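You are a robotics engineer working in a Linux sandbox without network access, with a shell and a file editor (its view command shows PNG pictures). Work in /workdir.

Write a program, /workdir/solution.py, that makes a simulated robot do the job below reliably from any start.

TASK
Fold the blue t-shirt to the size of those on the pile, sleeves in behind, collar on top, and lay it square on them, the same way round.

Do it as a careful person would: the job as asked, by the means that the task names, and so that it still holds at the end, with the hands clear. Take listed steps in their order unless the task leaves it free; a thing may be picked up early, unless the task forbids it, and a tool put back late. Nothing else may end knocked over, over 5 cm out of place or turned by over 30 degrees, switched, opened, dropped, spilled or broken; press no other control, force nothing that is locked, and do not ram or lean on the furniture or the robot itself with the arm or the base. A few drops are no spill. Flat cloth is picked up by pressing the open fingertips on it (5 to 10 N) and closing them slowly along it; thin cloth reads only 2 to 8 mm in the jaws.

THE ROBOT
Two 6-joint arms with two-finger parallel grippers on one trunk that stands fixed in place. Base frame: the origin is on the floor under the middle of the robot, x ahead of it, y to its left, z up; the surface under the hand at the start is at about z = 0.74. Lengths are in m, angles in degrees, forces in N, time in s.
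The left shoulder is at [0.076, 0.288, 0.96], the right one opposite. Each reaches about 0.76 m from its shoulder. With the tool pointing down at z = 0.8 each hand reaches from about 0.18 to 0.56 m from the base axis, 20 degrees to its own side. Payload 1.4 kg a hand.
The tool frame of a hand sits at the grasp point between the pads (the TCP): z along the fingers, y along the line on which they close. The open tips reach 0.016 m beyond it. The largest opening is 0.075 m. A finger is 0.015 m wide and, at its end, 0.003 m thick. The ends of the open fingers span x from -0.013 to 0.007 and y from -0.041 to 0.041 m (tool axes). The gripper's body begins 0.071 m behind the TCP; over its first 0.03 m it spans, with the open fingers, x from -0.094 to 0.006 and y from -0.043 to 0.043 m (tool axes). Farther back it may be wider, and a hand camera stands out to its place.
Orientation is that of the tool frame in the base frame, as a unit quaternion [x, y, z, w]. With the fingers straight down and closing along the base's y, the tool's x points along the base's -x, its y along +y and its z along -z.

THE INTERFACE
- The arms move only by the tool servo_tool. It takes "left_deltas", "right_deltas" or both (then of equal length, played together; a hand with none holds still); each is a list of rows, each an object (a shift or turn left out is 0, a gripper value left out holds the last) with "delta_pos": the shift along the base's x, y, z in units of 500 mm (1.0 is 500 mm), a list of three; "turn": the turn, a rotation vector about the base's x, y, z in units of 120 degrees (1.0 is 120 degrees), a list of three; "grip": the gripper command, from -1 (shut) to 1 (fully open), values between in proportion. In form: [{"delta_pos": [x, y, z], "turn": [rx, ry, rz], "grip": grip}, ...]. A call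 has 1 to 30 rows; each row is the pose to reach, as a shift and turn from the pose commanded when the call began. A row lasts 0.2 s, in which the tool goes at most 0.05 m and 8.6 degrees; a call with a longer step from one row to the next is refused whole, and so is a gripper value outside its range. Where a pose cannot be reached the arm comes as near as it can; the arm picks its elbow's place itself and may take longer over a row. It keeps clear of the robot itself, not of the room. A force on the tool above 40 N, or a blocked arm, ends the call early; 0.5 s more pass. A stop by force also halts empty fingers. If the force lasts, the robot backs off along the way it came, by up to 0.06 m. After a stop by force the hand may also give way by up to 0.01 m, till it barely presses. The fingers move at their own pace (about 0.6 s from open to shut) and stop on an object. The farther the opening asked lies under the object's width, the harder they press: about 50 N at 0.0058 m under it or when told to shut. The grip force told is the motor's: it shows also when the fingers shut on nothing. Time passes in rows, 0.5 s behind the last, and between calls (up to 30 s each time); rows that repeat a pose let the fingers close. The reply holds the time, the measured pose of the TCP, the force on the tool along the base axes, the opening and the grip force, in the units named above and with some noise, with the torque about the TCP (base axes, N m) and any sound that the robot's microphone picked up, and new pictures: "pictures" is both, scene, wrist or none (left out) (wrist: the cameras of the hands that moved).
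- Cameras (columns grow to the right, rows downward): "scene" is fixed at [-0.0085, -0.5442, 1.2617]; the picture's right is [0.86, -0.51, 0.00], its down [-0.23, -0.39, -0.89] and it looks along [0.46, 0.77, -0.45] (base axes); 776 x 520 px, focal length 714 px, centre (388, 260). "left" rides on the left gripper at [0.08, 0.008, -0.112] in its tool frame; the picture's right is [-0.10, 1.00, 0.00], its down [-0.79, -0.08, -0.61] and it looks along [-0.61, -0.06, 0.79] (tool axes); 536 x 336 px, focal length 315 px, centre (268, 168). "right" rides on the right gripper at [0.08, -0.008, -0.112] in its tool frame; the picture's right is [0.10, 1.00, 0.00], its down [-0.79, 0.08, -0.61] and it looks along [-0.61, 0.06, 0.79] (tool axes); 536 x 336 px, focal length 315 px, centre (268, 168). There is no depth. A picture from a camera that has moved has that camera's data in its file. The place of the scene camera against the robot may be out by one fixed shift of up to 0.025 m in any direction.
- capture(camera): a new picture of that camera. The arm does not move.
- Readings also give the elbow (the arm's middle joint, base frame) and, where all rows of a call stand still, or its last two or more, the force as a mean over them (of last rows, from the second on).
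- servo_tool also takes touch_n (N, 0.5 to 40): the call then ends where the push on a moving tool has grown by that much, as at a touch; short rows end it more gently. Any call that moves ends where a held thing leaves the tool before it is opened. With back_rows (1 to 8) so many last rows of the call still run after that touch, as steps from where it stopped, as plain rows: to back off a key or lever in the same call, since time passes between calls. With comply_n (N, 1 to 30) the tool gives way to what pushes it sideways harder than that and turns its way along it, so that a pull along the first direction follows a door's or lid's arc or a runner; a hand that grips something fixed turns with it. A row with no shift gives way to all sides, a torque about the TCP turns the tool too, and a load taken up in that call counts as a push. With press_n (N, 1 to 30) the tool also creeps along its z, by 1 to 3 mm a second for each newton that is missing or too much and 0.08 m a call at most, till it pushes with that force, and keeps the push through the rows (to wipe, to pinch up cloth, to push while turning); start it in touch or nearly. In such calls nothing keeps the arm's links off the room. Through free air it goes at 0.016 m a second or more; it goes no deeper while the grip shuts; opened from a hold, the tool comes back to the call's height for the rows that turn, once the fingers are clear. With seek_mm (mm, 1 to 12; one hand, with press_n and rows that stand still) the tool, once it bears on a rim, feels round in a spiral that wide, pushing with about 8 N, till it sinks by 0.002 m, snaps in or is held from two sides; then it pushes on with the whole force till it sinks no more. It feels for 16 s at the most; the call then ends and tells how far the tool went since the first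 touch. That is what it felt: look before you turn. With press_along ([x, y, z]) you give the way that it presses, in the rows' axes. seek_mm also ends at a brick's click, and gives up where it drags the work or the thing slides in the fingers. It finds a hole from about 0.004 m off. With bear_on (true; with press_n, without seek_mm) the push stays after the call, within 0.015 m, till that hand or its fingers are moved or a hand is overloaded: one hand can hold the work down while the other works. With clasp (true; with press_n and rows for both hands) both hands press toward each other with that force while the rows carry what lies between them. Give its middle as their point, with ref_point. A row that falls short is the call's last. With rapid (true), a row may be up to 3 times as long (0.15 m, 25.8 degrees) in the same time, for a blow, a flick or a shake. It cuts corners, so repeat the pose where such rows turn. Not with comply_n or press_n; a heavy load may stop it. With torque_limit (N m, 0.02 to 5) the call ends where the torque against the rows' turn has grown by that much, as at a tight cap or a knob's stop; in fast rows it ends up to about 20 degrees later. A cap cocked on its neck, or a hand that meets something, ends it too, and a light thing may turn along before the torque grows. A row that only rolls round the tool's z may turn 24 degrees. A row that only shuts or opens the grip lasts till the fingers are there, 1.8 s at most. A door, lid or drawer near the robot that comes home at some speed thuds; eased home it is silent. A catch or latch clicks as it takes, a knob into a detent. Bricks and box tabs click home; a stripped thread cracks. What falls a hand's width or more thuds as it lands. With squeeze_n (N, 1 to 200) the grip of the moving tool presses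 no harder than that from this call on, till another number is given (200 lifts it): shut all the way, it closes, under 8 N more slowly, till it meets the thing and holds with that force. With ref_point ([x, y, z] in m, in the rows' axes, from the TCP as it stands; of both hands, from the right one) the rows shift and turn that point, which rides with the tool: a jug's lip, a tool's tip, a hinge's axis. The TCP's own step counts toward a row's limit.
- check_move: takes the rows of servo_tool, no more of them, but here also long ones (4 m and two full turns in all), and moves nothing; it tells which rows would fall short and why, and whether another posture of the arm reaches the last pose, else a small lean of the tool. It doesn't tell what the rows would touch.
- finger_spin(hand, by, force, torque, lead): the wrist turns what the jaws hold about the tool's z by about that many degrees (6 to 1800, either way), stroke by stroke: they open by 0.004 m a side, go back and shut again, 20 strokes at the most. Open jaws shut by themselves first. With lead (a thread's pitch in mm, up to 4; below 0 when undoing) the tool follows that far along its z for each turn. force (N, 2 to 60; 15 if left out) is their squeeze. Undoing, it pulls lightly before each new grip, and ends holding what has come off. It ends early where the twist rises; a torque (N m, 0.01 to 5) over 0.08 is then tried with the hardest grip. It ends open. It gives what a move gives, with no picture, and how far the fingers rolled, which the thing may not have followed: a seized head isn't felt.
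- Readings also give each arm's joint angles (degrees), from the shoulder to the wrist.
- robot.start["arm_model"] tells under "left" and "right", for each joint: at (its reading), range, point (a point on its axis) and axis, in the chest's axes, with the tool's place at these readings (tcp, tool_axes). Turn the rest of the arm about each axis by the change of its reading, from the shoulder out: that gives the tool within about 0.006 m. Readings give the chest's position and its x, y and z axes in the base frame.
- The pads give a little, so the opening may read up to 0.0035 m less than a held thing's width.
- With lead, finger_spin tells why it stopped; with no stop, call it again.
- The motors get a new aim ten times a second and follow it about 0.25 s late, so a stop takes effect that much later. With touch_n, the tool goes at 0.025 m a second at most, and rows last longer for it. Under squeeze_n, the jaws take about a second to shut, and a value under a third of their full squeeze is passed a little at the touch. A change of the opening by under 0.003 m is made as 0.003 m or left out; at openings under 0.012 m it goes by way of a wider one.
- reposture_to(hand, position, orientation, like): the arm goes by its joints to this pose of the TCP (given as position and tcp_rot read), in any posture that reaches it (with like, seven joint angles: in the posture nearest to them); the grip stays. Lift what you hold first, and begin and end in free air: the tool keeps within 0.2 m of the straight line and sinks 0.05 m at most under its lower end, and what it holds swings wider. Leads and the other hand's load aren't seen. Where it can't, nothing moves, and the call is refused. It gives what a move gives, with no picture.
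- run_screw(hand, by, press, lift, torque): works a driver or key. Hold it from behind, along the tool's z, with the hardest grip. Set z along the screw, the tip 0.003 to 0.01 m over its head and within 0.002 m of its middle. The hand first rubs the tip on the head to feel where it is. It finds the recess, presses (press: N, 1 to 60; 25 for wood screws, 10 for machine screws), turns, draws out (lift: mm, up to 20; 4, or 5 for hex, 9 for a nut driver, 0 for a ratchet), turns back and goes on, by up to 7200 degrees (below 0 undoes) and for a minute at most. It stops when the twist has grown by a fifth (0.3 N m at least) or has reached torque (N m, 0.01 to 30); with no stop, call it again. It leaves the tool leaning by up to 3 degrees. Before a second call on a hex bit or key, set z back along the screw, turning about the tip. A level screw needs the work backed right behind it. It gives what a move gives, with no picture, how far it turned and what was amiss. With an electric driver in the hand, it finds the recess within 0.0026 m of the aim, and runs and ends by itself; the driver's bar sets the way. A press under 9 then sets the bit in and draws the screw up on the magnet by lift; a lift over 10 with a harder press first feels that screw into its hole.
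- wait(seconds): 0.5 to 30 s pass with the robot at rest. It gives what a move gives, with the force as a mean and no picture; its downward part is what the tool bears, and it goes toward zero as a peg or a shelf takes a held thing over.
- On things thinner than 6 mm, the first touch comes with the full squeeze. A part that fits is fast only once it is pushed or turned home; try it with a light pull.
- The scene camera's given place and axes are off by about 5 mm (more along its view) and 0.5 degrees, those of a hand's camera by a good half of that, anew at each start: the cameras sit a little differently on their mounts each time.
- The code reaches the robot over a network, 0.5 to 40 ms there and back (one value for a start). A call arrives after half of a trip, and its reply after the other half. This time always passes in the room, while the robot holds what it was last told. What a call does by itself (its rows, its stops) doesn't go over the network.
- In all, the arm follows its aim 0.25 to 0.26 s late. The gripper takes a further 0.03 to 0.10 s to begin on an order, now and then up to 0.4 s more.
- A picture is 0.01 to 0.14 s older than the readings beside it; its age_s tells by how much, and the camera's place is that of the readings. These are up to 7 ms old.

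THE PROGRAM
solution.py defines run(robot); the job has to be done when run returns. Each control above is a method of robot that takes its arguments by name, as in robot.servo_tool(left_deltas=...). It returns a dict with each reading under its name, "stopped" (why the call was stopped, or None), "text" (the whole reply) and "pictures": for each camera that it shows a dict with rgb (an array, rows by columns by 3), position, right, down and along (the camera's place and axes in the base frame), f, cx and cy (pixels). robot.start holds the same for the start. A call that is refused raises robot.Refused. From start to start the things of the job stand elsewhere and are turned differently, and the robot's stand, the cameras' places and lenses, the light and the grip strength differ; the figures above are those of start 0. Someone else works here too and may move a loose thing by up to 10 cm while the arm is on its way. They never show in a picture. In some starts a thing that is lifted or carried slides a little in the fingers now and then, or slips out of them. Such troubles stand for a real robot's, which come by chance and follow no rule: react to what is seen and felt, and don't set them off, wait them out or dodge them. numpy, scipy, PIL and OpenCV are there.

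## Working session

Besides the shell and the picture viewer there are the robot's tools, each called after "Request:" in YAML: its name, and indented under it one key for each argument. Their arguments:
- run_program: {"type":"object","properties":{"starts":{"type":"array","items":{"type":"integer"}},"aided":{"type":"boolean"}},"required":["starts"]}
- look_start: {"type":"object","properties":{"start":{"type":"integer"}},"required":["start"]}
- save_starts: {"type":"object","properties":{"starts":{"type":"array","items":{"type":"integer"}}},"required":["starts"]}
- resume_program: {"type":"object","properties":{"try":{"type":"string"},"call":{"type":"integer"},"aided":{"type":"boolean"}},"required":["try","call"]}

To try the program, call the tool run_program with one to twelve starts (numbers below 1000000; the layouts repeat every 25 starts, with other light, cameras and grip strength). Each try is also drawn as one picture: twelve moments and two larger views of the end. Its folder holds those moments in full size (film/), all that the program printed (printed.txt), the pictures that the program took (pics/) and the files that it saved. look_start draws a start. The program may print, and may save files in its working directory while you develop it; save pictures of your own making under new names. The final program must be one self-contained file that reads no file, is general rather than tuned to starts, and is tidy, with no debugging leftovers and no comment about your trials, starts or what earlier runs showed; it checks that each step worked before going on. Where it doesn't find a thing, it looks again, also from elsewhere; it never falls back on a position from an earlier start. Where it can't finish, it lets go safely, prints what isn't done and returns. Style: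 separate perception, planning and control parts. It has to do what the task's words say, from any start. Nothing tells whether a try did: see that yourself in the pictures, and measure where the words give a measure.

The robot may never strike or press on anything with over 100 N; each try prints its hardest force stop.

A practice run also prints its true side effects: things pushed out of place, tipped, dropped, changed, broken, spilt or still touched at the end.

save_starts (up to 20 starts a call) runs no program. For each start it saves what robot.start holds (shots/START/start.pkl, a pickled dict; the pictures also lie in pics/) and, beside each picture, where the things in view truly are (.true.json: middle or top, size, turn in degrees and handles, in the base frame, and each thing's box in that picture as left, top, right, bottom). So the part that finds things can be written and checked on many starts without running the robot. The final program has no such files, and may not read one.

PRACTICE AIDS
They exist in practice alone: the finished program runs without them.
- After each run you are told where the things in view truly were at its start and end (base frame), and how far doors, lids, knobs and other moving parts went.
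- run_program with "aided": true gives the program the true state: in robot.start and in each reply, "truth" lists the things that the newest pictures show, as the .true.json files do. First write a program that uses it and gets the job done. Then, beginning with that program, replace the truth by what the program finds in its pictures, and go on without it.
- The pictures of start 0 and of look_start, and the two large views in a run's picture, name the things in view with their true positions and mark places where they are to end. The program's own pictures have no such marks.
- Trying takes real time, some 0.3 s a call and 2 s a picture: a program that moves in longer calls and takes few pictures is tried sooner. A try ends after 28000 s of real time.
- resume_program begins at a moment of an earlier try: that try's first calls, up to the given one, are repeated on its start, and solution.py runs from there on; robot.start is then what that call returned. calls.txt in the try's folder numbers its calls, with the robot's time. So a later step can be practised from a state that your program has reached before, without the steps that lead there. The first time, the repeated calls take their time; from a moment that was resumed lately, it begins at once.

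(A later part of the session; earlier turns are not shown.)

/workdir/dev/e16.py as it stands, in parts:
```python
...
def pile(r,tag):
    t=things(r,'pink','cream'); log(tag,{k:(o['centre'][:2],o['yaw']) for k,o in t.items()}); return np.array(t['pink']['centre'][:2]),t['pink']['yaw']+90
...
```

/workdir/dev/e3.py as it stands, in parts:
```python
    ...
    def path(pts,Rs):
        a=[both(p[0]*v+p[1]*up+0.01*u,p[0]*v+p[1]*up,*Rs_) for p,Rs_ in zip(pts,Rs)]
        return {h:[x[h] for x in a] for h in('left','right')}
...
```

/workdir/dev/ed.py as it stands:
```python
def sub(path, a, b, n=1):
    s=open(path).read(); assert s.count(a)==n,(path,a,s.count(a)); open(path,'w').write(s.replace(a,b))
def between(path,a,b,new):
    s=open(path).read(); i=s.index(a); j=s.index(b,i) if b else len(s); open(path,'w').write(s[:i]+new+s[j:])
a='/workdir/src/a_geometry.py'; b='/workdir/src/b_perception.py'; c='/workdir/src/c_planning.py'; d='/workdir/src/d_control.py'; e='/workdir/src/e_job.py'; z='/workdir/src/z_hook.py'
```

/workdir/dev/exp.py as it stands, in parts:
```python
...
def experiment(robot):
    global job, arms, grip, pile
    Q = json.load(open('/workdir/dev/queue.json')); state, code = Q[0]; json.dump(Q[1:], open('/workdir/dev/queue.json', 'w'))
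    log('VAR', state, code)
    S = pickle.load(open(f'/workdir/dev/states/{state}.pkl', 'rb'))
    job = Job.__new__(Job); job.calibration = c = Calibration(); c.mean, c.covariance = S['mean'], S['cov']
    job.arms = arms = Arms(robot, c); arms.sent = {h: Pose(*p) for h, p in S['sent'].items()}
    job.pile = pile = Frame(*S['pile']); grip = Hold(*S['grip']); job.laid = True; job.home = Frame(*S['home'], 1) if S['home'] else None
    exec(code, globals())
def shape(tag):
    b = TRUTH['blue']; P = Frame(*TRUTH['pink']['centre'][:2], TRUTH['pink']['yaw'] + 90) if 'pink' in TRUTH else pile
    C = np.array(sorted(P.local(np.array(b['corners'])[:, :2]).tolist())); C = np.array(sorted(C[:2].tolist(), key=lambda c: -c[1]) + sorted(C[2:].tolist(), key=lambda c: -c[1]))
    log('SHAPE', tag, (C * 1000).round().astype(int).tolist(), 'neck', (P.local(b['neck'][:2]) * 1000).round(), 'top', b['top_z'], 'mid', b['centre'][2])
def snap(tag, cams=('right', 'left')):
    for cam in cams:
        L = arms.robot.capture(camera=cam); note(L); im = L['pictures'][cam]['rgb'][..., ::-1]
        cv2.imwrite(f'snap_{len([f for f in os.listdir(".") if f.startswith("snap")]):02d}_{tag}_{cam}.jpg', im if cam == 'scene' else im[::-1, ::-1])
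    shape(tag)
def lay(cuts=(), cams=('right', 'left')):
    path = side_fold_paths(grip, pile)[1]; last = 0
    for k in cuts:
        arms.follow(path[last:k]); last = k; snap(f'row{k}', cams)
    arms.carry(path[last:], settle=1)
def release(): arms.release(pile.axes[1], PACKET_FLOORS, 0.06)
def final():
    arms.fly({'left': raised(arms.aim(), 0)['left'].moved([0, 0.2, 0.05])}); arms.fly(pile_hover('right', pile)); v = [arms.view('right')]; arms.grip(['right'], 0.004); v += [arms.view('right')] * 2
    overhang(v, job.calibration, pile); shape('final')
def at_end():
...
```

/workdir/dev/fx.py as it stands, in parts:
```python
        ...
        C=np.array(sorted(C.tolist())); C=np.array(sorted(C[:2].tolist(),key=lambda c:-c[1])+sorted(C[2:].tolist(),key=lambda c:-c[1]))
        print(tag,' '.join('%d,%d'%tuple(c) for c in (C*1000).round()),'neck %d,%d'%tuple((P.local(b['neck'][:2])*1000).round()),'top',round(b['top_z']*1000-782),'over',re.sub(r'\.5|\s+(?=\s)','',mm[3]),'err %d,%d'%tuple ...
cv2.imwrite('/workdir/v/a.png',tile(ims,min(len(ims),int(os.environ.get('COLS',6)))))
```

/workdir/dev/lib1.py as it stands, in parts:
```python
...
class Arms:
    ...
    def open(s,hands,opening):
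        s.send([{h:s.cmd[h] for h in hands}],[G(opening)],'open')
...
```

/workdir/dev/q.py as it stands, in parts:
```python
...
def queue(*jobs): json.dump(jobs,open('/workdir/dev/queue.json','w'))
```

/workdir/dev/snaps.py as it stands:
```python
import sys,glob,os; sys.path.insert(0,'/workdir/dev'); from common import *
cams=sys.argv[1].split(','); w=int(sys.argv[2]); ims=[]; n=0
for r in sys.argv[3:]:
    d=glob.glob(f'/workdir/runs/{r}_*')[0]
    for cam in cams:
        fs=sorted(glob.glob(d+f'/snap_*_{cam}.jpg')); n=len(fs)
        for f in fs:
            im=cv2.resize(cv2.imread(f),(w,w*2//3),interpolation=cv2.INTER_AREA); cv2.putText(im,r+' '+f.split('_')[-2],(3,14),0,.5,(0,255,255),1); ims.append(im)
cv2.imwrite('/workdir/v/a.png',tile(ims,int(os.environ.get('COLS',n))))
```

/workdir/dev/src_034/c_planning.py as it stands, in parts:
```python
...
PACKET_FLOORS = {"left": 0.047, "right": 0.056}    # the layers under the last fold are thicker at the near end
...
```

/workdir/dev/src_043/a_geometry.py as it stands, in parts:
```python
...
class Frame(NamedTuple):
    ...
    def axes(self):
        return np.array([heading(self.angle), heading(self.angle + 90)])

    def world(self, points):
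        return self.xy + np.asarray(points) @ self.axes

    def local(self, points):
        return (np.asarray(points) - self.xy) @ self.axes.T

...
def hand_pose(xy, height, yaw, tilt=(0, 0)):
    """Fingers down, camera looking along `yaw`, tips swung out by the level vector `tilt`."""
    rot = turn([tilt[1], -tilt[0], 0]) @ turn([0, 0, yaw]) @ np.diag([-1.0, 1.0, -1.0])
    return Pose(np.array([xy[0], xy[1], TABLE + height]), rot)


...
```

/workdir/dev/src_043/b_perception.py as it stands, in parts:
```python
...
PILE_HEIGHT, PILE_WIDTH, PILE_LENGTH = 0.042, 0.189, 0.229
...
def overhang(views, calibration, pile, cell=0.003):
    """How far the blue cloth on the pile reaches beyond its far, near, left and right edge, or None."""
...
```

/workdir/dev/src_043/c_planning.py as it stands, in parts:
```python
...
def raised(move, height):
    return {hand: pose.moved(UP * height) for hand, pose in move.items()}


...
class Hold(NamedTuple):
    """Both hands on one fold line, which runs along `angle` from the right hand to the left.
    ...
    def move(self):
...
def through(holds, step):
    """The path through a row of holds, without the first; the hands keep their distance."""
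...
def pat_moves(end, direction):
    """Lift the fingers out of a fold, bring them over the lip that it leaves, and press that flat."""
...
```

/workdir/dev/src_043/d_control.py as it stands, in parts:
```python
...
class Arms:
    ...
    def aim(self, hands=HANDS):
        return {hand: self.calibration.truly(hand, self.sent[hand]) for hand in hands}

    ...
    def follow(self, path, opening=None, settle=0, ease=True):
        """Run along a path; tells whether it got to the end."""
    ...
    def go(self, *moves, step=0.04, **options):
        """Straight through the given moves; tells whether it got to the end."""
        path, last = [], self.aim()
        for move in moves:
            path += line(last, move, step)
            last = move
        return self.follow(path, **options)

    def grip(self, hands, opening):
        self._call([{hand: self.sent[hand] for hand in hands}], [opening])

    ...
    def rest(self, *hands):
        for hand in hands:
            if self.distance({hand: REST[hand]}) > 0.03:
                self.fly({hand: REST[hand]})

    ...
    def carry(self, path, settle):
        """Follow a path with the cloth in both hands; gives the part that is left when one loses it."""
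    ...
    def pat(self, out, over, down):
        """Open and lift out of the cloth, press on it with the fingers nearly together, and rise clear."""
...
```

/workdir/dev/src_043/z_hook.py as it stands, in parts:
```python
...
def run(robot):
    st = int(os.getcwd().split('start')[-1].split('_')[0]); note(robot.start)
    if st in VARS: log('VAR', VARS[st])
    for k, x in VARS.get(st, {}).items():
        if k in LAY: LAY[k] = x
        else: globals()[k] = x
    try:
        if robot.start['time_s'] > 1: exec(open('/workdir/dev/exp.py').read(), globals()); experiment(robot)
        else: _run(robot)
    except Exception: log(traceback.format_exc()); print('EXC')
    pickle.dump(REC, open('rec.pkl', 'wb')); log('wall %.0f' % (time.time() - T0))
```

```bash
cd /workdir; python - <<'EOF'
exec(open('/workdir/dev/ed.py').read())
x='/workdir/dev/exp.py'
sub(x,"def release(): arms.release(pile.axes[1], PACKET_FLOORS, 0.06)","def release(): arms.pat(*pat_moves(arms.aim(), pile.axes[1]))")
sub(x,"overhang(v, job.calibration, pile); shape('final')","overhang(v, job.calibration, pile); shape('final'); snap('final', ['scene'])")
import sys; sys.path.insert(0,'/workdir/dev'); from q import queue
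queue(('043_207','snap("hang",["scene","right"]);lay((8,12,15,18,21),["scene","right"]);snap("end",["scene","right"]);release();final()'),
      ('043_204','snap("hang",["scene","right"]);lay((8,12,15,18,21),["scene","right"]);snap("end",["scene","right"]);release();final()'))
EOF
```

```text
(no output)
```

Request:
resume_program:
  try: "043_start207"
  call: 51
  aided: true

```text
start 207: the program ran to its end; ended at 138 s after 32 calls; force stops 0; side effects: tee pile was pushed out of place; picture: runs/044_start207/film.png
truly, at the start (base frame, m): blue t-shirt middle [0.431, -0.103, 0.742], its own corners (two of the hem, then the upper outer ends) [[0.182, 0.036, 0.742], [0.22, -0.295, 0.742], [0.574, -0.341, 0.743], [0.516, 0.16, 0.743]], the middle of its top edge [0.633, -0.08, 0.742], 100% lying open; folded pink t-shirt middle [0.377, -0.485, 0.771], turned -89.0 degrees; folded cream t-shirt middle [0.387, -0.481, 0.75], turned -91.0 degrees; green salal leaf middle [0.247, 0.37, 0.753], turned -90.0 degrees; red oak leaf middle [0.332, 0.37, 0.753], turned -90.0 degrees; leaf rest middle [0.375, 0.37, 0.746], turned -90.0 degrees; yellow beech leaf middle [0.417, 0.37, 0.753], turned -90.0 degrees; press lid middle [0.502, 0.37, 0.758], turned -90.0 degrees
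truly, at the end (base frame, m): blue t-shirt middle [0.32, -0.173, 0.794], its own corners (two of the hem, then the upper outer ends) [[0.409, -0.12, 0.783], [0.39, -0.141, 0.783], [0.319, -0.121, 0.782], [0.349, -0.207, 0.791]], the middle of its top edge [0.434, -0.145, 0.783], 28% lying open; folded pink t-shirt middle [0.334, -0.165, 0.771], turned -73.0 degrees; folded cream t-shirt middle [0.344, -0.16, 0.75], turned -73.0 degrees; red oak leaf middle [0.332, 0.37, 0.753], turned -90.0 degrees; yellow beech leaf middle [0.417, 0.37, 0.753], turned -90.0 degrees; leaf rest middle [0.375, 0.37, 0.746], turned -90.0 degrees; press lid middle [0.502, 0.37, 0.758], turned -90.0 degrees; green salal leaf middle [0.247, 0.37, 0.753], turned -90.0 degrees
```

Request:
resume_program:
  try: "043_start204"
  call: 50
  aided: true

```text
start 204: the program ran to its end; ended at 143 s after 32 calls; force stops 0; side effects: tee pile was pushed out of place; picture: runs/045_start204/film.png
truly, at the start (base frame, m): blue t-shirt middle [0.426, 0.023, 0.742], its own corners (two of the hem, then the upper outer ends) [[0.194, 0.189, 0.742], [0.195, -0.144, 0.742], [0.541, -0.229, 0.743], [0.54, 0.276, 0.743]], the middle of its top edge [0.629, 0.023, 0.742], 100% lying open; folded pink t-shirt middle [0.327, -0.435, 0.771], turned -89.0 degrees; folded cream t-shirt middle [0.337, -0.431, 0.75], turned -91.0 degrees; red oak leaf middle [0.282, 0.42, 0.753], turned -90.0 degrees; green salal leaf middle [0.197, 0.42, 0.753], turned -90.0 degrees; leaf rest middle [0.325, 0.42, 0.746], turned -90.0 degrees; yellow beech leaf middle [0.367, 0.42, 0.753], turned -90.0 degrees
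truly, at the end (base frame, m): blue t-shirt middle [0.336, -0.146, 0.797], its own corners (two of the hem, then the upper outer ends) [[0.421, -0.102, 0.783], [0.417, -0.109, 0.783], [0.33, -0.11, 0.782], [0.349, -0.183, 0.8]], the middle of its top edge [0.447, -0.12, 0.785], 26% lying open; folded pink t-shirt middle [0.343, -0.148, 0.771], turned -73.0 degrees; folded cream t-shirt middle [0.352, -0.143, 0.75], turned -74.0 degrees; yellow beech leaf middle [0.367, 0.42, 0.753], turned -90.0 degrees; press lid middle [0.452, 0.42, 0.758], turned -90.0 degrees; leaf rest middle [0.325, 0.42, 0.746], turned -90.0 degrees; red oak leaf middle [0.282, 0.42, 0.753], turned -90.0 degrees; green salal leaf middle [0.197, 0.42, 0.753], turned -90.0 degrees
```

```bash
cd /workdir; python dev/fx.py 044 045; python dev/snaps.py right 268 044 045;  cp v/a.png v/b.png; COLS=4 python dev/snaps.py scene 480 044 045
```

```text
    hang [[-101, 107], [-100, 33], [110, 63], [116, 57]] neck [100.  64.] top 1.157 mid 1.025
    row8 [[-101, 23], [-104, -57], [86, 5], [117, -25]] neck [103. -17.] top 1.057 mid 0.924
    row12 [[-88, 1], [-105, -102], [58, 16], [118, -82]] neck [104. -71.] top 1.002 mid 0.877
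    row15 [[-88, 1], [-104, -135], [58, 13], [120, -114]] neck [ 107. -106.] top 0.961 mid 0.849
    row18 [[-123, -43], [-105, -135], [58, 13], [121, -107]] neck [105. -87.] top 0.926 mid 0.829
    row21 [[-106, 27], [-107, -116], [94, -7], [120, -94]] neck [105. -44.] top 0.895 mid 0.818
    end [[-108, 67], [-112, -91], [95, 50], [96, -93]] neck [100.  -7.] top 0.829 mid 0.795
044_207 -112,81 -112,-93 89,84 95,-95 neck 101,-10 top 38 over [-12 8 -4 4] err -3,-3 0 
    hang [[-105, 98], [-63, 3], [91, 89], [119, 62]] neck [103.  66.] top 1.166 mid 1.032
    row8 [[-101, 21], [-70, -63], [78, 32], [121, -16]] neck [108. -11.] top 1.063 mid 0.928
    row12 [[-100, -34], [-98, -86], [78, 22], [124, -59]] neck [109. -60.] top 1.005 mid 0.881
    row15 [[-19, 46], [-94, -123], [77, 20], [121, -102]] neck [112. -98.] top 0.965 mid 0.852
    row18 [[-103, -25], [-99, -115], [78, 18], [127, -100]] neck [113. -76.] top 0.932 mid 0.832
    row21 [[-107, 18], [-101, -104], [94, 5], [127, -87]] neck [110. -43.] top 0.901 mid 0.823
    end [[-109, 68], [-103, -73], [118, 38], [112, -73]] neck [107.  -1.] top 0.833 mid 0.799
045_204 -96,88 -103,-75 99,85 111,-75 neck 108,-4 top 44 over [ -6 -12 1 -19] err -5,2 -0 
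```

View /workdir/v/a.png

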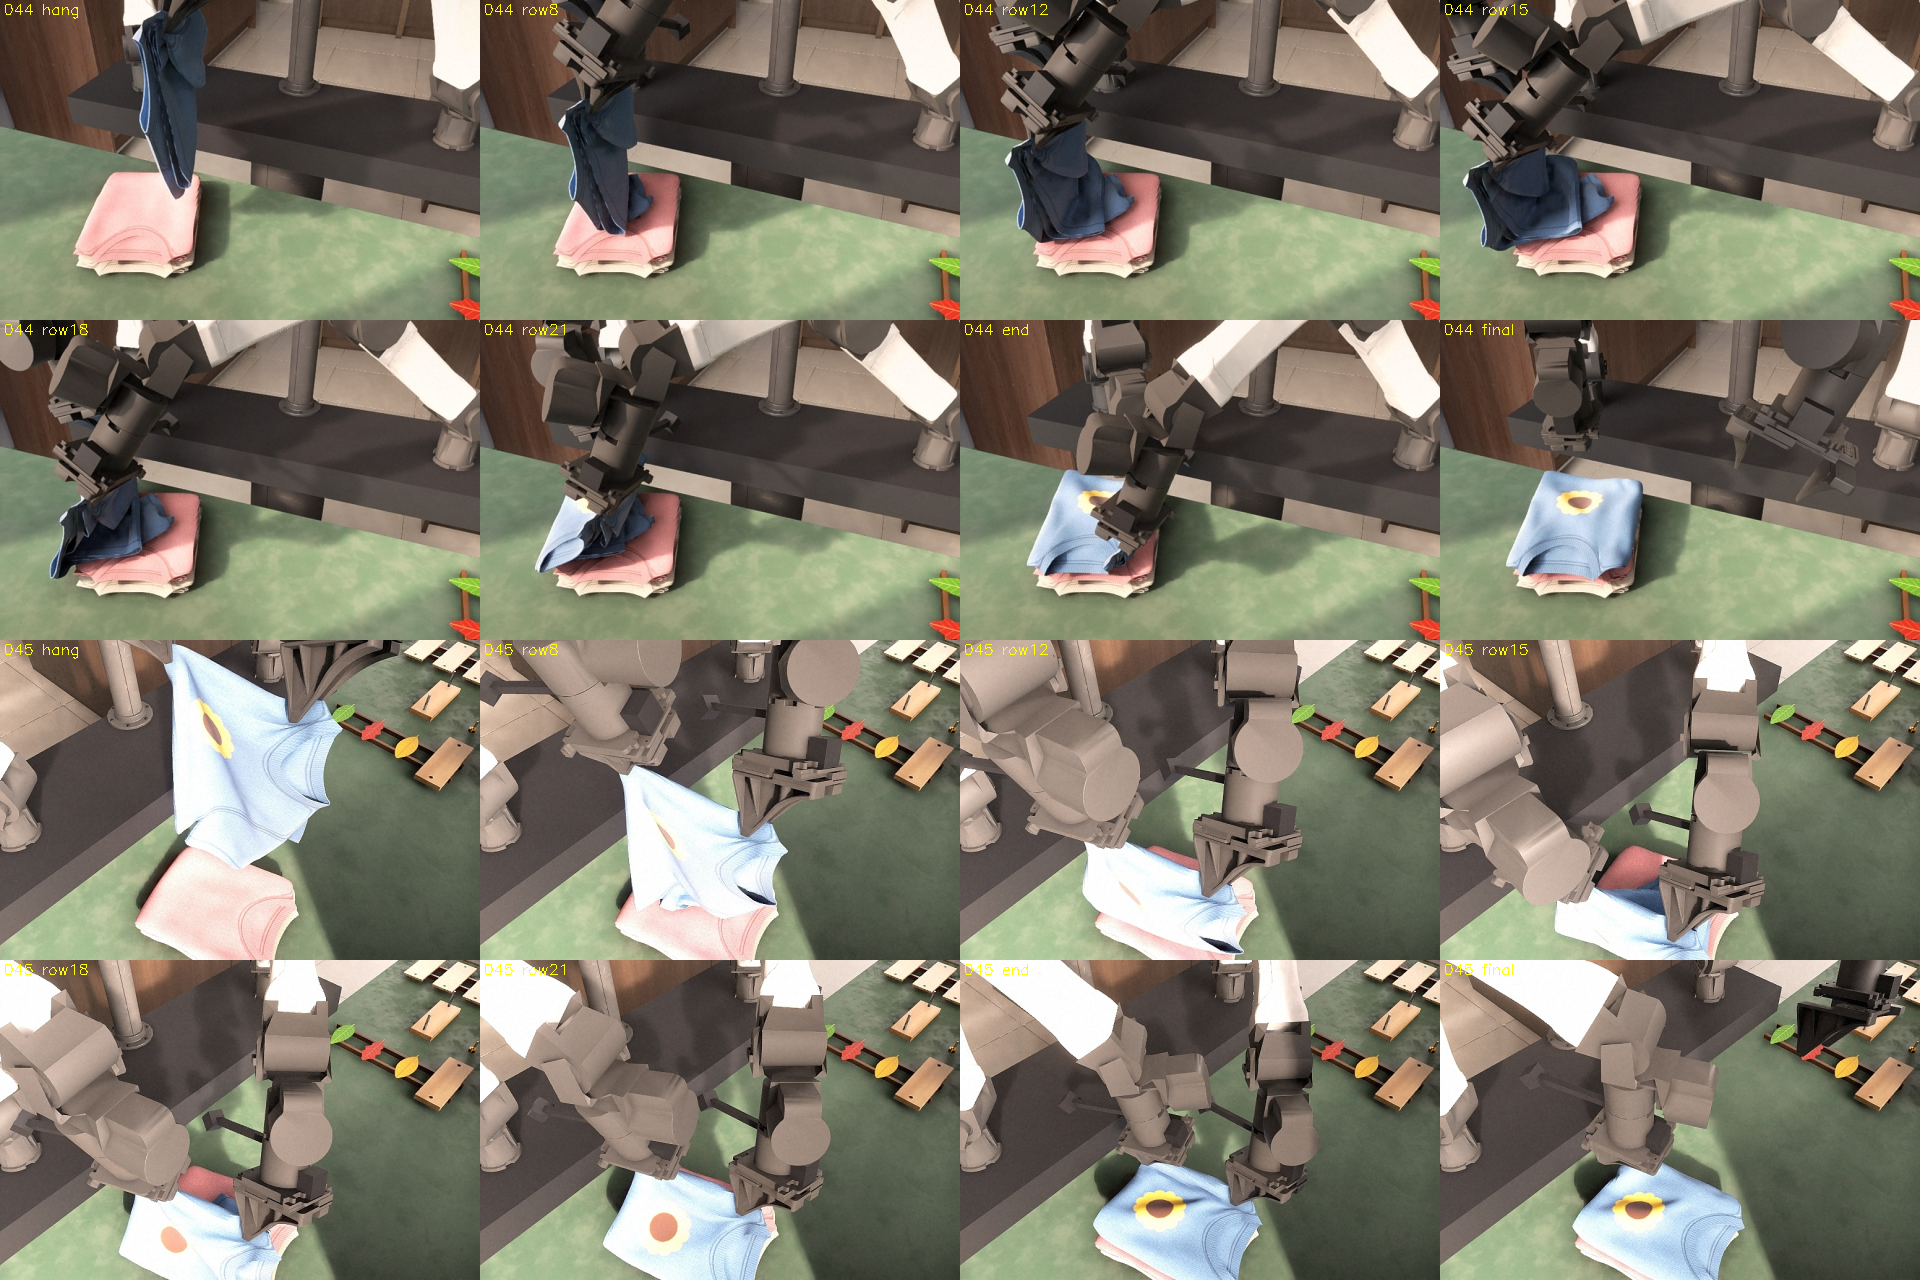

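```bash
cd /workdir; COLS=4 python dev/snaps.py right 470 044 045
```

```text
(no output)
```

View /workdir/v/a.png

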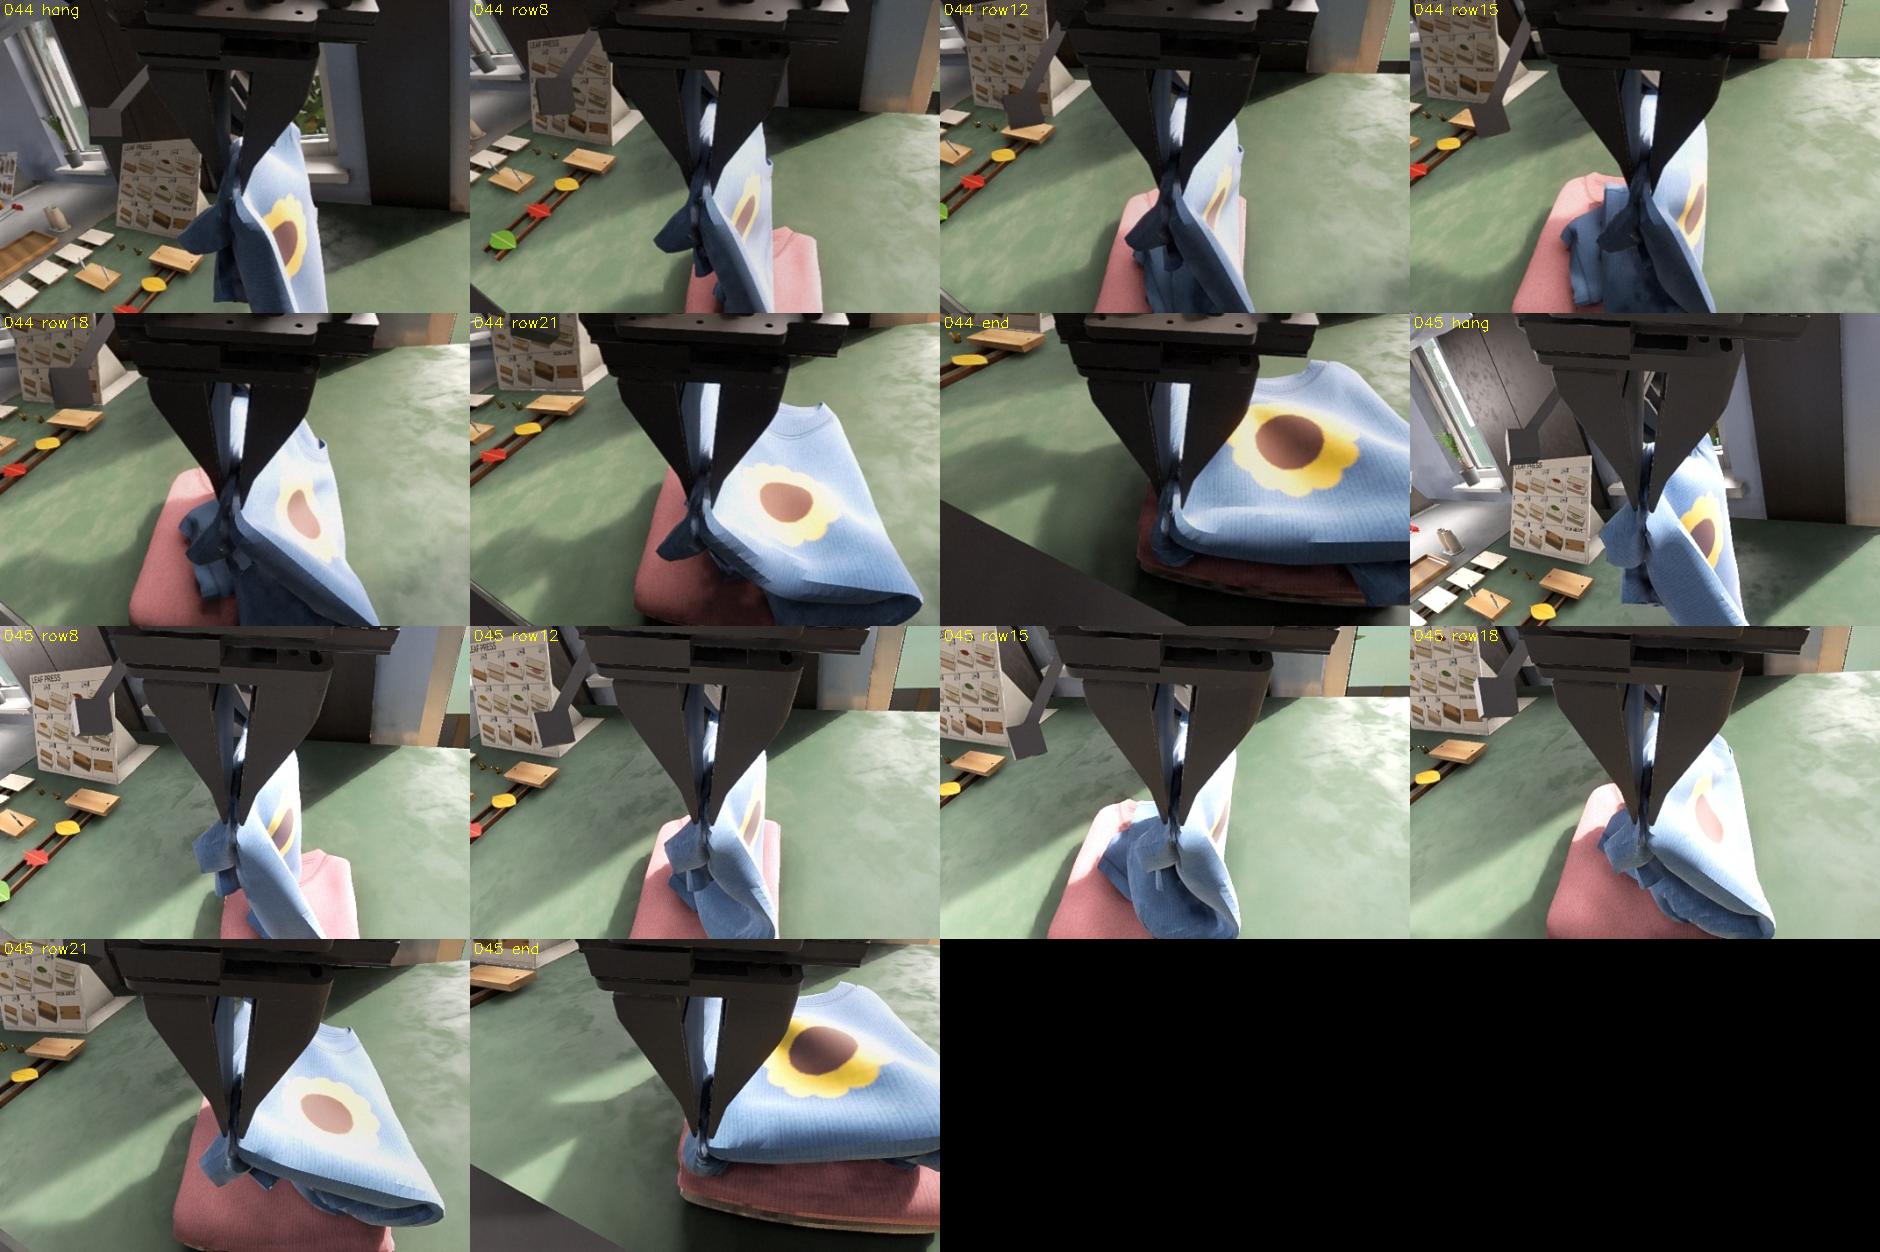

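```bash
cd /workdir; cat >> dev/exp.py <<'EOF'
def lay2(pts, u=-0.012, twist=0.0, skew=0.005, step=0.02, cuts=(), cams=('right',), pre=None, span=0.004, settle=1):
    """pts: (v, height of the middle, rise[, right lean]) in the pile's frame"""
    def over(v, height, rise=0.0, lean=15):
        return Hold(*pile.world((u + skew * rise / 0.03, v)), pile.angle + twist, PILE_HEIGHT + height, grip.span + span, -20, 0, 5, 8, 20, -lean, rise)
    holds = [over(*p) for p in pts]; arms.go(holds[0].move(), step=0.02, settle=3)
    path = through(holds, step); last = 0
    for k in cuts:
        arms.follow(path[last:k]); last = k; snap(f'row{k}', cams)
    arms.carry(path[last:], settle=settle)
BACK = [(0.003, 0.098), (0.037, 0.045, 0, 10), (0.062, 0.026, 0, 5)]
def press(u, v, z, opening=0.05, hand='right', yaw=0):
    m = {hand: hand_pose(pile.world((u, v)), PILE_HEIGHT + z, pile.angle + yaw)}
    arms.go(raised(m, 0.06), opening=opening); arms.go(m, step=0.008, settle=2); arms.go(raised(m, 0.06), step=0.02)
EOF
python - <<'EOF'
import sys; sys.path.insert(0,'/workdir/dev'); from q import queue
A='lay2([(0.12,0.345,0.03),(0.11,0.31,0.03),(0.03,0.225,0.03),(-0.08,0.195,0.03),(-0.108,0.155,0.03)]+BACK);release();final()'
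B='lay2([(0.074,0.345,0.03),(0.074,0.325,0.03),(-0.108,0.155,0.03)]+BACK);release();snap("rel",["scene"]);arms.rest("left");press(-0.03,0.01,0.01,0.04);snap("p1",["scene"]);press(-0.08,-0.05,0.012,0.04);snap("p2",["scene"]);final()'
queue(('043_204',A),('043_204',B),('043_215',A),('043_215',B),('043_220',A),('043_220',B))
EOF
```

```text
(no output)
```

Request:
resume_program:
  try: "043_start204"
  call: 50
  aided: true

```text
start 204: the program ran to its end; ended at 143 s after 15 calls; force stops 0; side effects: tee pile was pushed out of place; picture: runs/046_start204/film.png
truly, at the start (base frame, m): blue t-shirt middle [0.426, 0.023, 0.742], its own corners (two of the hem, then the upper outer ends) [[0.194, 0.189, 0.742], [0.195, -0.144, 0.742], [0.541, -0.229, 0.743], [0.54, 0.276, 0.743]], the middle of its top edge [0.629, 0.023, 0.742], 100% lying open; folded pink t-shirt middle [0.327, -0.435, 0.771], turned -89.0 degrees; folded cream t-shirt middle [0.337, -0.431, 0.75], turned -91.0 degrees; red oak leaf middle [0.282, 0.42, 0.753], turned -90.0 degrees; green salal leaf middle [0.197, 0.42, 0.753], turned -90.0 degrees; leaf rest middle [0.325, 0.42, 0.746], turned -90.0 degrees; yellow beech leaf middle [0.367, 0.42, 0.753], turned -90.0 degrees
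truly, at the end (base frame, m): blue t-shirt middle [0.333, -0.146, 0.794], its own corners (two of the hem, then the upper outer ends) [[0.419, -0.107, 0.783], [0.421, -0.114, 0.783], [0.339, -0.071, 0.782], [0.346, -0.189, 0.791]], the middle of its top edge [0.445, -0.124, 0.787], 26% lying open; folded pink t-shirt middle [0.343, -0.148, 0.771], turned -73.0 degrees; folded cream t-shirt middle [0.352, -0.143, 0.75], turned -74.0 degrees; yellow beech leaf middle [0.367, 0.42, 0.753], turned -90.0 degrees; press lid middle [0.452, 0.42, 0.758], turned -90.0 degrees; leaf rest middle [0.325, 0.42, 0.746], turned -90.0 degrees; red oak leaf middle [0.282, 0.42, 0.753], turned -90.0 degrees; green salal leaf middle [0.197, 0.42, 0.753], turned -90.0 degrees
```

Request:
resume_program:
  try: "043_start204"
  call: 50
  aided: true

```text
start 204: the program ran to its end; ended at 156 s after 24 calls; force stops 0; side effects: tee pile was pushed out of place; picture: runs/047_start204/film.png
truly, at the start (base frame, m): blue t-shirt middle [0.426, 0.023, 0.742], its own corners (two of the hem, then the upper outer ends) [[0.194, 0.189, 0.742], [0.195, -0.144, 0.742], [0.541, -0.229, 0.743], [0.54, 0.276, 0.743]], the middle of its top edge [0.629, 0.023, 0.742], 100% lying open; folded pink t-shirt middle [0.327, -0.435, 0.771], turned -89.0 degrees; folded cream t-shirt middle [0.337, -0.431, 0.75], turned -91.0 degrees; red oak leaf middle [0.282, 0.42, 0.753], turned -90.0 degrees; green salal leaf middle [0.197, 0.42, 0.753], turned -90.0 degrees; leaf rest middle [0.325, 0.42, 0.746], turned -90.0 degrees; yellow beech leaf middle [0.367, 0.42, 0.753], turned -90.0 degrees
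truly, at the end (base frame, m): blue t-shirt middle [0.334, -0.151, 0.794], its own corners (two of the hem, then the upper outer ends) [[0.419, -0.101, 0.783], [0.422, -0.128, 0.783], [0.329, -0.107, 0.782], [0.348, -0.184, 0.793]], the middle of its top edge [0.444, -0.122, 0.783], 27% lying open; folded pink t-shirt middle [0.343, -0.148, 0.771], turned -73.0 degrees; folded cream t-shirt middle [0.352, -0.143, 0.75], turned -74.0 degrees; red oak leaf middle [0.282, 0.42, 0.753], turned -90.0 degrees; green salal leaf middle [0.197, 0.42, 0.753], turned -90.0 degrees; leaf rest middle [0.325, 0.42, 0.746], turned -90.0 degrees; yellow beech leaf middle [0.367, 0.42, 0.753], turned -90.0 degrees; press base middle [0.332, 0.63, 0.769], turned -90.0 degrees; wing nut middle [0.447, 0.585, 0.75], turned -90.0 degrees; press lid middle [0.452, 0.42, 0.758], turned -90.0 degrees; blotting pad middle [0.282, 0.84, 0.754], turned -90.0 degrees; blotting pad middle [0.197, 0.84, 0.754], turned -90.0 degrees; leaf press leaflet middle [0.631, 0.63, 0.873], turned -90.0 degrees; pad rest middle [0.324, 0.84, 0.746], turned -90.0 degrees; blotting pad middle [0.367, 0.84, 0.754], turned -90.0 degrees
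```

Request:
resume_program:
  try: "043_start215"
  call: 51
  aided: true

```text
start 215: the program ran to its end; ended at 138 s after 15 calls; force stops 0; side effects: tee pile was pushed out of place; picture: runs/048_start215/film.png
truly, at the start (base frame, m): blue t-shirt middle [0.445, -0.135, 0.742], its own corners (two of the hem, then the upper outer ends) [[0.186, -0.016, 0.742], [0.25, -0.343, 0.742], [0.607, -0.36, 0.743], [0.508, 0.135, 0.743]], the middle of its top edge [0.644, -0.095, 0.742], 100% lying open; red oak leaf middle [0.282, 0.32, 0.753], turned -90.0 degrees; leaf rest middle [0.325, 0.32, 0.746], turned -90.0 degrees; green salal leaf middle [0.197, 0.32, 0.753], turned -90.0 degrees; yellow beech leaf middle [0.367, 0.32, 0.753], turned -90.0 degrees; folded pink t-shirt middle [0.327, -0.535, 0.771], turned -89.0 degrees; folded cream t-shirt middle [0.337, -0.531, 0.75], turned -91.0 degrees; press lid middle [0.452, 0.32, 0.758], turned -90.0 degrees
truly, at the end (base frame, m): blue t-shirt middle [0.304, -0.183, 0.793], its own corners (two of the hem, then the upper outer ends) [[0.396, -0.118, 0.783], [0.371, -0.133, 0.783], [0.286, -0.102, 0.785], [0.337, -0.208, 0.791]], the middle of its top edge [0.42, -0.169, 0.785], 26% lying open; folded pink t-shirt middle [0.333, -0.185, 0.771], turned -72.0 degrees; folded cream t-shirt middle [0.343, -0.182, 0.75], turned -73.0 degrees; yellow beech leaf middle [0.367, 0.32, 0.753], turned -90.0 degrees; red oak leaf middle [0.282, 0.32, 0.753], turned -90.0 degrees; leaf rest middle [0.325, 0.32, 0.746], turned -90.0 degrees; press lid middle [0.452, 0.32, 0.758], turned -90.0 degrees; green salal leaf middle [0.197, 0.32, 0.753], turned -90.0 degrees; wing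 nut middle [0.447, 0.485, 0.75], turned -90.0 degrees
```

Request:
resume_program:
  try: "043_start215"
  call: 51
  aided: true

```text
start 215: the program ran to its end; ended at 151 s after 24 calls; force stops 0; side effects: tee pile was pushed out of place; picture: runs/049_start215/film.png
truly, at the start (base frame, m): blue t-shirt middle [0.445, -0.135, 0.742], its own corners (two of the hem, then the upper outer ends) [[0.186, -0.016, 0.742], [0.25, -0.343, 0.742], [0.607, -0.36, 0.743], [0.508, 0.135, 0.743]], the middle of its top edge [0.644, -0.095, 0.742], 100% lying open; red oak leaf middle [0.282, 0.32, 0.753], turned -90.0 degrees; leaf rest middle [0.325, 0.32, 0.746], turned -90.0 degrees; green salal leaf middle [0.197, 0.32, 0.753], turned -90.0 degrees; yellow beech leaf middle [0.367, 0.32, 0.753], turned -90.0 degrees; folded pink t-shirt middle [0.327, -0.535, 0.771], turned -89.0 degrees; folded cream t-shirt middle [0.337, -0.531, 0.75], turned -91.0 degrees; press lid middle [0.452, 0.32, 0.758], turned -90.0 degrees
truly, at the end (base frame, m): blue t-shirt middle [0.309, -0.189, 0.793], its own corners (two of the hem, then the upper outer ends) [[0.397, -0.119, 0.783], [0.375, -0.143, 0.783], [0.3, -0.14, 0.782], [0.336, -0.207, 0.791]], the middle of its top edge [0.423, -0.168, 0.785], 28% lying open; folded pink t-shirt middle [0.333, -0.185, 0.771], turned -72.0 degrees; folded cream t-shirt middle [0.343, -0.182, 0.75], turned -73.0 degrees; press base middle [0.332, 0.53, 0.769], turned -90.0 degrees; wing nut middle [0.447, 0.485, 0.75], turned -90.0 degrees; red oak leaf middle [0.282, 0.32, 0.753], turned -90.0 degrees; green salal leaf middle [0.197, 0.32, 0.753], turned -90.0 degrees; blotting pad middle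 [0.282, 0.74, 0.754], turned -90.0 degrees; leaf rest middle [0.325, 0.32, 0.746], turned -90.0 degrees; blotting pad middle [0.197, 0.74, 0.754], turned -90.0 degrees; yellow beech leaf middle [0.367, 0.32, 0.753], turned -90.0 degrees; pad rest middle [0.324, 0.74, 0.746], turned -90.0 degrees; blotting pad middle [0.367, 0.74, 0.754], turned -90.0 degrees; press lid middle [0.452, 0.32, 0.758], turned -90.0 degrees; blotting pad middle [0.452, 0.74, 0.754], turned -90.0 degrees; leaf press leaflet middle [0.631, 0.53, 0.873], turned -90.0 degrees
```

Request:
resume_program:
  try: "043_start220"
  call: 52
  aided: true

```text
start 220: the program ran to its end; ended at 143 s after 15 calls; force stops 0; side effects: tee pile was pushed out of place; picture: runs/050_start220/film.png
truly, at the start (base frame, m): blue t-shirt middle [0.415, -0.062, 0.742], its own corners (two of the hem, then the upper outer ends) [[0.182, 0.102, 0.742], [0.185, -0.231, 0.742], [0.532, -0.313, 0.743], [0.527, 0.192, 0.743]], the middle of its top edge [0.618, -0.06, 0.742], 100% lying open; folded pink t-shirt middle [0.327, -0.485, 0.771], turned -89.0 degrees; folded cream t-shirt middle [0.337, -0.481, 0.75], turned -91.0 degrees; red oak leaf middle [0.282, 0.37, 0.753], turned -90.0 degrees; green salal leaf middle [0.197, 0.37, 0.753], turned -90.0 degrees; leaf rest middle [0.325, 0.37, 0.746], turned -90.0 degrees; yellow beech leaf middle [0.367, 0.37, 0.753], turned -90.0 degrees; press lid middle [0.452, 0.37, 0.758], turned -90.0 degrees
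truly, at the end (base frame, m): blue t-shirt middle [0.33, -0.144, 0.795], its own corners (two of the hem, then the upper outer ends) [[0.404, -0.111, 0.787], [0.424, -0.112, 0.788], [0.329, -0.061, 0.783], [0.36, -0.18, 0.791]], the middle of its top edge [0.443, -0.126, 0.789], 26% lying open; folded pink t-shirt middle [0.344, -0.15, 0.771], turned -73.0 degrees; folded cream t-shirt middle [0.353, -0.144, 0.75], turned -73.0 degrees; yellow beech leaf middle [0.367, 0.37, 0.753], turned -90.0 degrees; press lid middle [0.452, 0.37, 0.758], turned -90.0 degrees; leaf rest middle [0.325, 0.37, 0.746], turned -90.0 degrees; red oak leaf middle [0.282, 0.37, 0.753], turned -90.0 degrees; green salal leaf middle [0.197, 0.37, 0.753], turned -90.0 degrees
```

Request:
resume_program:
  try: "043_start220"
  call: 52
  aided: true

```text
start 220: the program ran to its end; ended at 156 s after 24 calls; force stops 0; side effects: tee pile was pushed out of place; picture: runs/051_start220/film.png
truly, at the start (base frame, m): blue t-shirt middle [0.415, -0.062, 0.742], its own corners (two of the hem, then the upper outer ends) [[0.182, 0.102, 0.742], [0.185, -0.231, 0.742], [0.532, -0.313, 0.743], [0.527, 0.192, 0.743]], the middle of its top edge [0.618, -0.06, 0.742], 100% lying open; folded pink t-shirt middle [0.327, -0.485, 0.771], turned -89.0 degrees; folded cream t-shirt middle [0.337, -0.481, 0.75], turned -91.0 degrees; red oak leaf middle [0.282, 0.37, 0.753], turned -90.0 degrees; green salal leaf middle [0.197, 0.37, 0.753], turned -90.0 degrees; leaf rest middle [0.325, 0.37, 0.746], turned -90.0 degrees; yellow beech leaf middle [0.367, 0.37, 0.753], turned -90.0 degrees; press lid middle [0.452, 0.37, 0.758], turned -90.0 degrees
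truly, at the end (base frame, m): blue t-shirt middle [0.331, -0.15, 0.794], its own corners (two of the hem, then the upper outer ends) [[0.405, -0.114, 0.788], [0.415, -0.112, 0.783], [0.323, -0.101, 0.782], [0.361, -0.187, 0.791]], the middle of its top edge [0.442, -0.126, 0.79], 27% lying open; folded pink t-shirt middle [0.344, -0.15, 0.771], turned -73.0 degrees; folded cream t-shirt middle [0.353, -0.144, 0.75], turned -73.0 degrees; red oak leaf middle [0.282, 0.37, 0.753], turned -90.0 degrees; green salal leaf middle [0.197, 0.37, 0.753], turned -90.0 degrees; leaf rest middle [0.325, 0.37, 0.746], turned -90.0 degrees; press lid middle [0.452, 0.37, 0.758], turned -90.0 degrees; leaf press leaflet middle [0.631, 0.58, 0.873], turned -90.0 degrees
```

```bash
cd /workdir; sed -i "s/'top',round(b\['top_z'\]\*1000-782),'over'/'top',round(b['top_z']*1000-782),'mid',round(b['centre'][2]*1000-782),'over'/" dev/fx.py; python dev/fx.py 046 047 048 049 050 051
```

```text
046_204 -98,85 -107,-68 96,79 104,-87 neck 105,-7 top 44 mid 12 over [-12 -9 -1 -13] err -5,2 -0 
    rel [[-97, 85], [-89, -83], [91, 88], [100, -91]] neck [104.  -4.] top 0.828 mid 0.796
    p1 [[-97, 86], [-90, -81], [91, 88], [100, -91]] neck [104.  -4.] top 0.828 mid 0.795
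    p2 [[-97, 85], [-83, -87], [90, 87], [99, -92]] neck [104.  -5.] top 0.82 mid 0.794
047_204 -97,85 -83,-87 90,87 99,-92 neck 104,-5 top 38 mid 12 over [-12 -9 1 1] err -5,2 -0 
048_215 -106,91 -127,-71 79,89 104,-65 neck 88,-12 top 36 mid 11 over [-24 17 1 -13] err -3,2 -1 
    rel [[-108, 89], [-124, -73], [82, 90], [84, -89]] neck [ 91. -11.] top 0.839 mid 0.794
    p1 [[-109, 90], [-124, -73], [82, 90], [84, -89]] neck [ 91. -12.] top 0.839 mid 0.794
    p2 [[-109, 90], [-122, -82], [82, 90], [84, -89]] neck [ 91. -12.] top 0.825 mid 0.793
049_215 -109,90 -122,-82 82,90 84,-89 neck 91,-12 top 43 mid 11 over [-24 17 4 -4] err -3,2 -1 
050_220 -107,84 -97,-71 91,90 104,-76 neck 102,-6 top 48 mid 13 over [ -9 -3 1 -19] err -3,1 -0 
    rel [[-109, 81], [-110, -71], [89, 93], [105, -76]] neck [101.  -5.] top 0.827 mid 0.795
    p1 [[-109, 81], [-110, -71], [89, 92], [105, -77]] neck [101.  -5.] top 0.827 mid 0.794
    p2 [[-109, 81], [-113, -71], [89, 92], [105, -77]] neck [101.  -6.] top 0.817 mid 0.794
051_220 -109,81 -113,-71 89,92 105,-77 neck 101,-6 top 35 mid 12 over [ -9 -0 -1 -10] err -3,1 -0 
```

View /workdir/v/a.png

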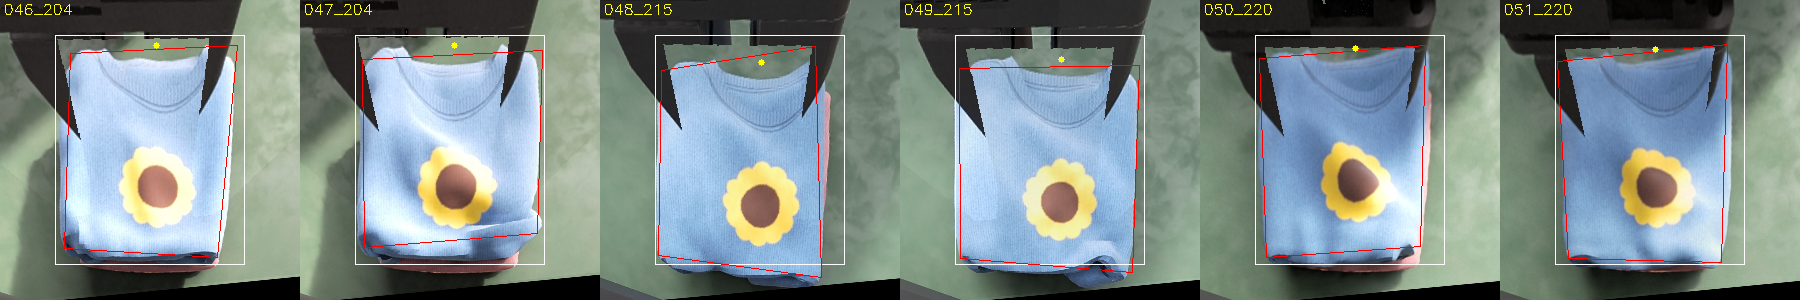

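```bash
cd /workdir; python - <<'EOF'
exec(open('/workdir/dev/ed.py').read())
sub('/workdir/dev/fx.py',"'over',re.sub","'tips',(P.local(np.array(b['own_corners'])[2:,:2])[:,1]*1000).round().astype(int).tolist(),'over',re.sub")
import sys; sys.path.insert(0,'/workdir/dev'); from q import queue
C='lay2([(0.095,0.345,0.03),(0.085,0.31,0.03),(0.005,0.225,0.03),(-0.10,0.195,0.03),(-0.118,0.155,0.03)]+BACK,u=-0.01);release();final()'
queue(*[('043_%d'%s,C) for s in (204,215,220,222,200,216)])
EOF
```

```text
(no output)
```

Request:
resume_program:
  try: "043_start204"
  call: 50
  aided: true

```text
start 204: the program ran to its end; ended at 143 s after 15 calls; force stops 0; side effects: tee pile was pushed out of place; picture: runs/052_start204/film.png
truly, at the start (base frame, m): blue t-shirt middle [0.426, 0.023, 0.742], its own corners (two of the hem, then the upper outer ends) [[0.194, 0.189, 0.742], [0.195, -0.144, 0.742], [0.541, -0.229, 0.743], [0.54, 0.276, 0.743]], the middle of its top edge [0.629, 0.023, 0.742], 100% lying open; folded pink t-shirt middle [0.327, -0.435, 0.771], turned -89.0 degrees; folded cream t-shirt middle [0.337, -0.431, 0.75], turned -91.0 degrees; red oak leaf middle [0.282, 0.42, 0.753], turned -90.0 degrees; green salal leaf middle [0.197, 0.42, 0.753], turned -90.0 degrees; leaf rest middle [0.325, 0.42, 0.746], turned -90.0 degrees; yellow beech leaf middle [0.367, 0.42, 0.753], turned -90.0 degrees
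truly, at the end (base frame, m): blue t-shirt middle [0.336, -0.15, 0.794], its own corners (two of the hem, then the upper outer ends) [[0.422, -0.102, 0.783], [0.429, -0.13, 0.783], [0.346, -0.09, 0.783], [0.348, -0.188, 0.791]], the middle of its top edge [0.446, -0.12, 0.784], 28% lying open; folded pink t-shirt middle [0.343, -0.148, 0.771], turned -73.0 degrees; folded cream t-shirt middle [0.352, -0.143, 0.75], turned -74.0 degrees; yellow beech leaf middle [0.367, 0.42, 0.753], turned -90.0 degrees; press lid middle [0.452, 0.42, 0.758], turned -90.0 degrees; leaf rest middle [0.325, 0.42, 0.746], turned -90.0 degrees; red oak leaf middle [0.282, 0.42, 0.753], turned -90.0 degrees; green salal leaf middle [0.197, 0.42, 0.753], turned -90.0 degrees
```

Request:
resume_program:
  try: "043_start215"
  call: 51
  aided: true

```text
start 215: the program ran to its end; ended at 143 s after 15 calls; force stops 0; side effects: tee pile was pushed out of place; picture: runs/053_start215/film.png
truly, at the start (base frame, m): blue t-shirt middle [0.445, -0.135, 0.742], its own corners (two of the hem, then the upper outer ends) [[0.186, -0.016, 0.742], [0.25, -0.343, 0.742], [0.607, -0.36, 0.743], [0.508, 0.135, 0.743]], the middle of its top edge [0.644, -0.095, 0.742], 100% lying open; red oak leaf middle [0.282, 0.32, 0.753], turned -90.0 degrees; leaf rest middle [0.325, 0.32, 0.746], turned -90.0 degrees; green salal leaf middle [0.197, 0.32, 0.753], turned -90.0 degrees; yellow beech leaf middle [0.367, 0.32, 0.753], turned -90.0 degrees; folded pink t-shirt middle [0.327, -0.535, 0.771], turned -89.0 degrees; folded cream t-shirt middle [0.337, -0.531, 0.75], turned -91.0 degrees; press lid middle [0.452, 0.32, 0.758], turned -90.0 degrees
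truly, at the end (base frame, m): blue t-shirt middle [0.312, -0.187, 0.794], its own corners (two of the hem, then the upper outer ends) [[0.398, -0.119, 0.783], [0.39, -0.153, 0.783], [0.31, -0.132, 0.782], [0.341, -0.212, 0.792]], the middle of its top edge [0.425, -0.164, 0.784], 28% lying open; folded pink t-shirt middle [0.333, -0.185, 0.771], turned -72.0 degrees; folded cream t-shirt middle [0.343, -0.182, 0.75], turned -73.0 degrees; yellow beech leaf middle [0.367, 0.32, 0.753], turned -90.0 degrees; leaf rest middle [0.325, 0.32, 0.746], turned -90.0 degrees; red oak leaf middle [0.282, 0.32, 0.753], turned -90.0 degrees; press lid middle [0.452, 0.32, 0.758], turned -90.0 degrees; green salal leaf middle [0.197, 0.32, 0.753], turned -90.0 degrees; wing nut middle [0.447, 0.485, 0.75], turned -90.0 degrees
```

Request:
resume_program:
  try: "043_start220"
  call: 52
  aided: true

```text
start 220: the program ran to its end; ended at 144 s after 15 calls; force stops 0; side effects: tee pile was pushed out of place; picture: runs/054_start220/film.png
truly, at the start (base frame, m): blue t-shirt middle [0.415, -0.062, 0.742], its own corners (two of the hem, then the upper outer ends) [[0.182, 0.102, 0.742], [0.185, -0.231, 0.742], [0.532, -0.313, 0.743], [0.527, 0.192, 0.743]], the middle of its top edge [0.618, -0.06, 0.742], 100% lying open; folded pink t-shirt middle [0.327, -0.485, 0.771], turned -89.0 degrees; folded cream t-shirt middle [0.337, -0.481, 0.75], turned -91.0 degrees; red oak leaf middle [0.282, 0.37, 0.753], turned -90.0 degrees; green salal leaf middle [0.197, 0.37, 0.753], turned -90.0 degrees; leaf rest middle [0.325, 0.37, 0.746], turned -90.0 degrees; yellow beech leaf middle [0.367, 0.37, 0.753], turned -90.0 degrees; press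 lid middle [0.452, 0.37, 0.758], turned -90.0 degrees
truly, at the end (base frame, m): blue t-shirt middle [0.338, -0.151, 0.794], its own corners (two of the hem, then the upper outer ends) [[0.405, -0.111, 0.784], [0.443, -0.143, 0.788], [0.347, -0.095, 0.782], [0.363, -0.186, 0.791]], the middle of its top edge [0.446, -0.124, 0.787], 28% lying open; folded pink t-shirt middle [0.344, -0.149, 0.771], turned -73.0 degrees; folded cream t-shirt middle [0.353, -0.144, 0.75], turned -73.0 degrees; press lid middle [0.452, 0.37, 0.758], turned -90.0 degrees; leaf rest middle [0.325, 0.37, 0.746], turned -90.0 degrees; red oak leaf middle [0.282, 0.37, 0.753], turned -90.0 degrees; green salal leaf middle [0.197, 0.37, 0.753], turned -90.0 degrees
```

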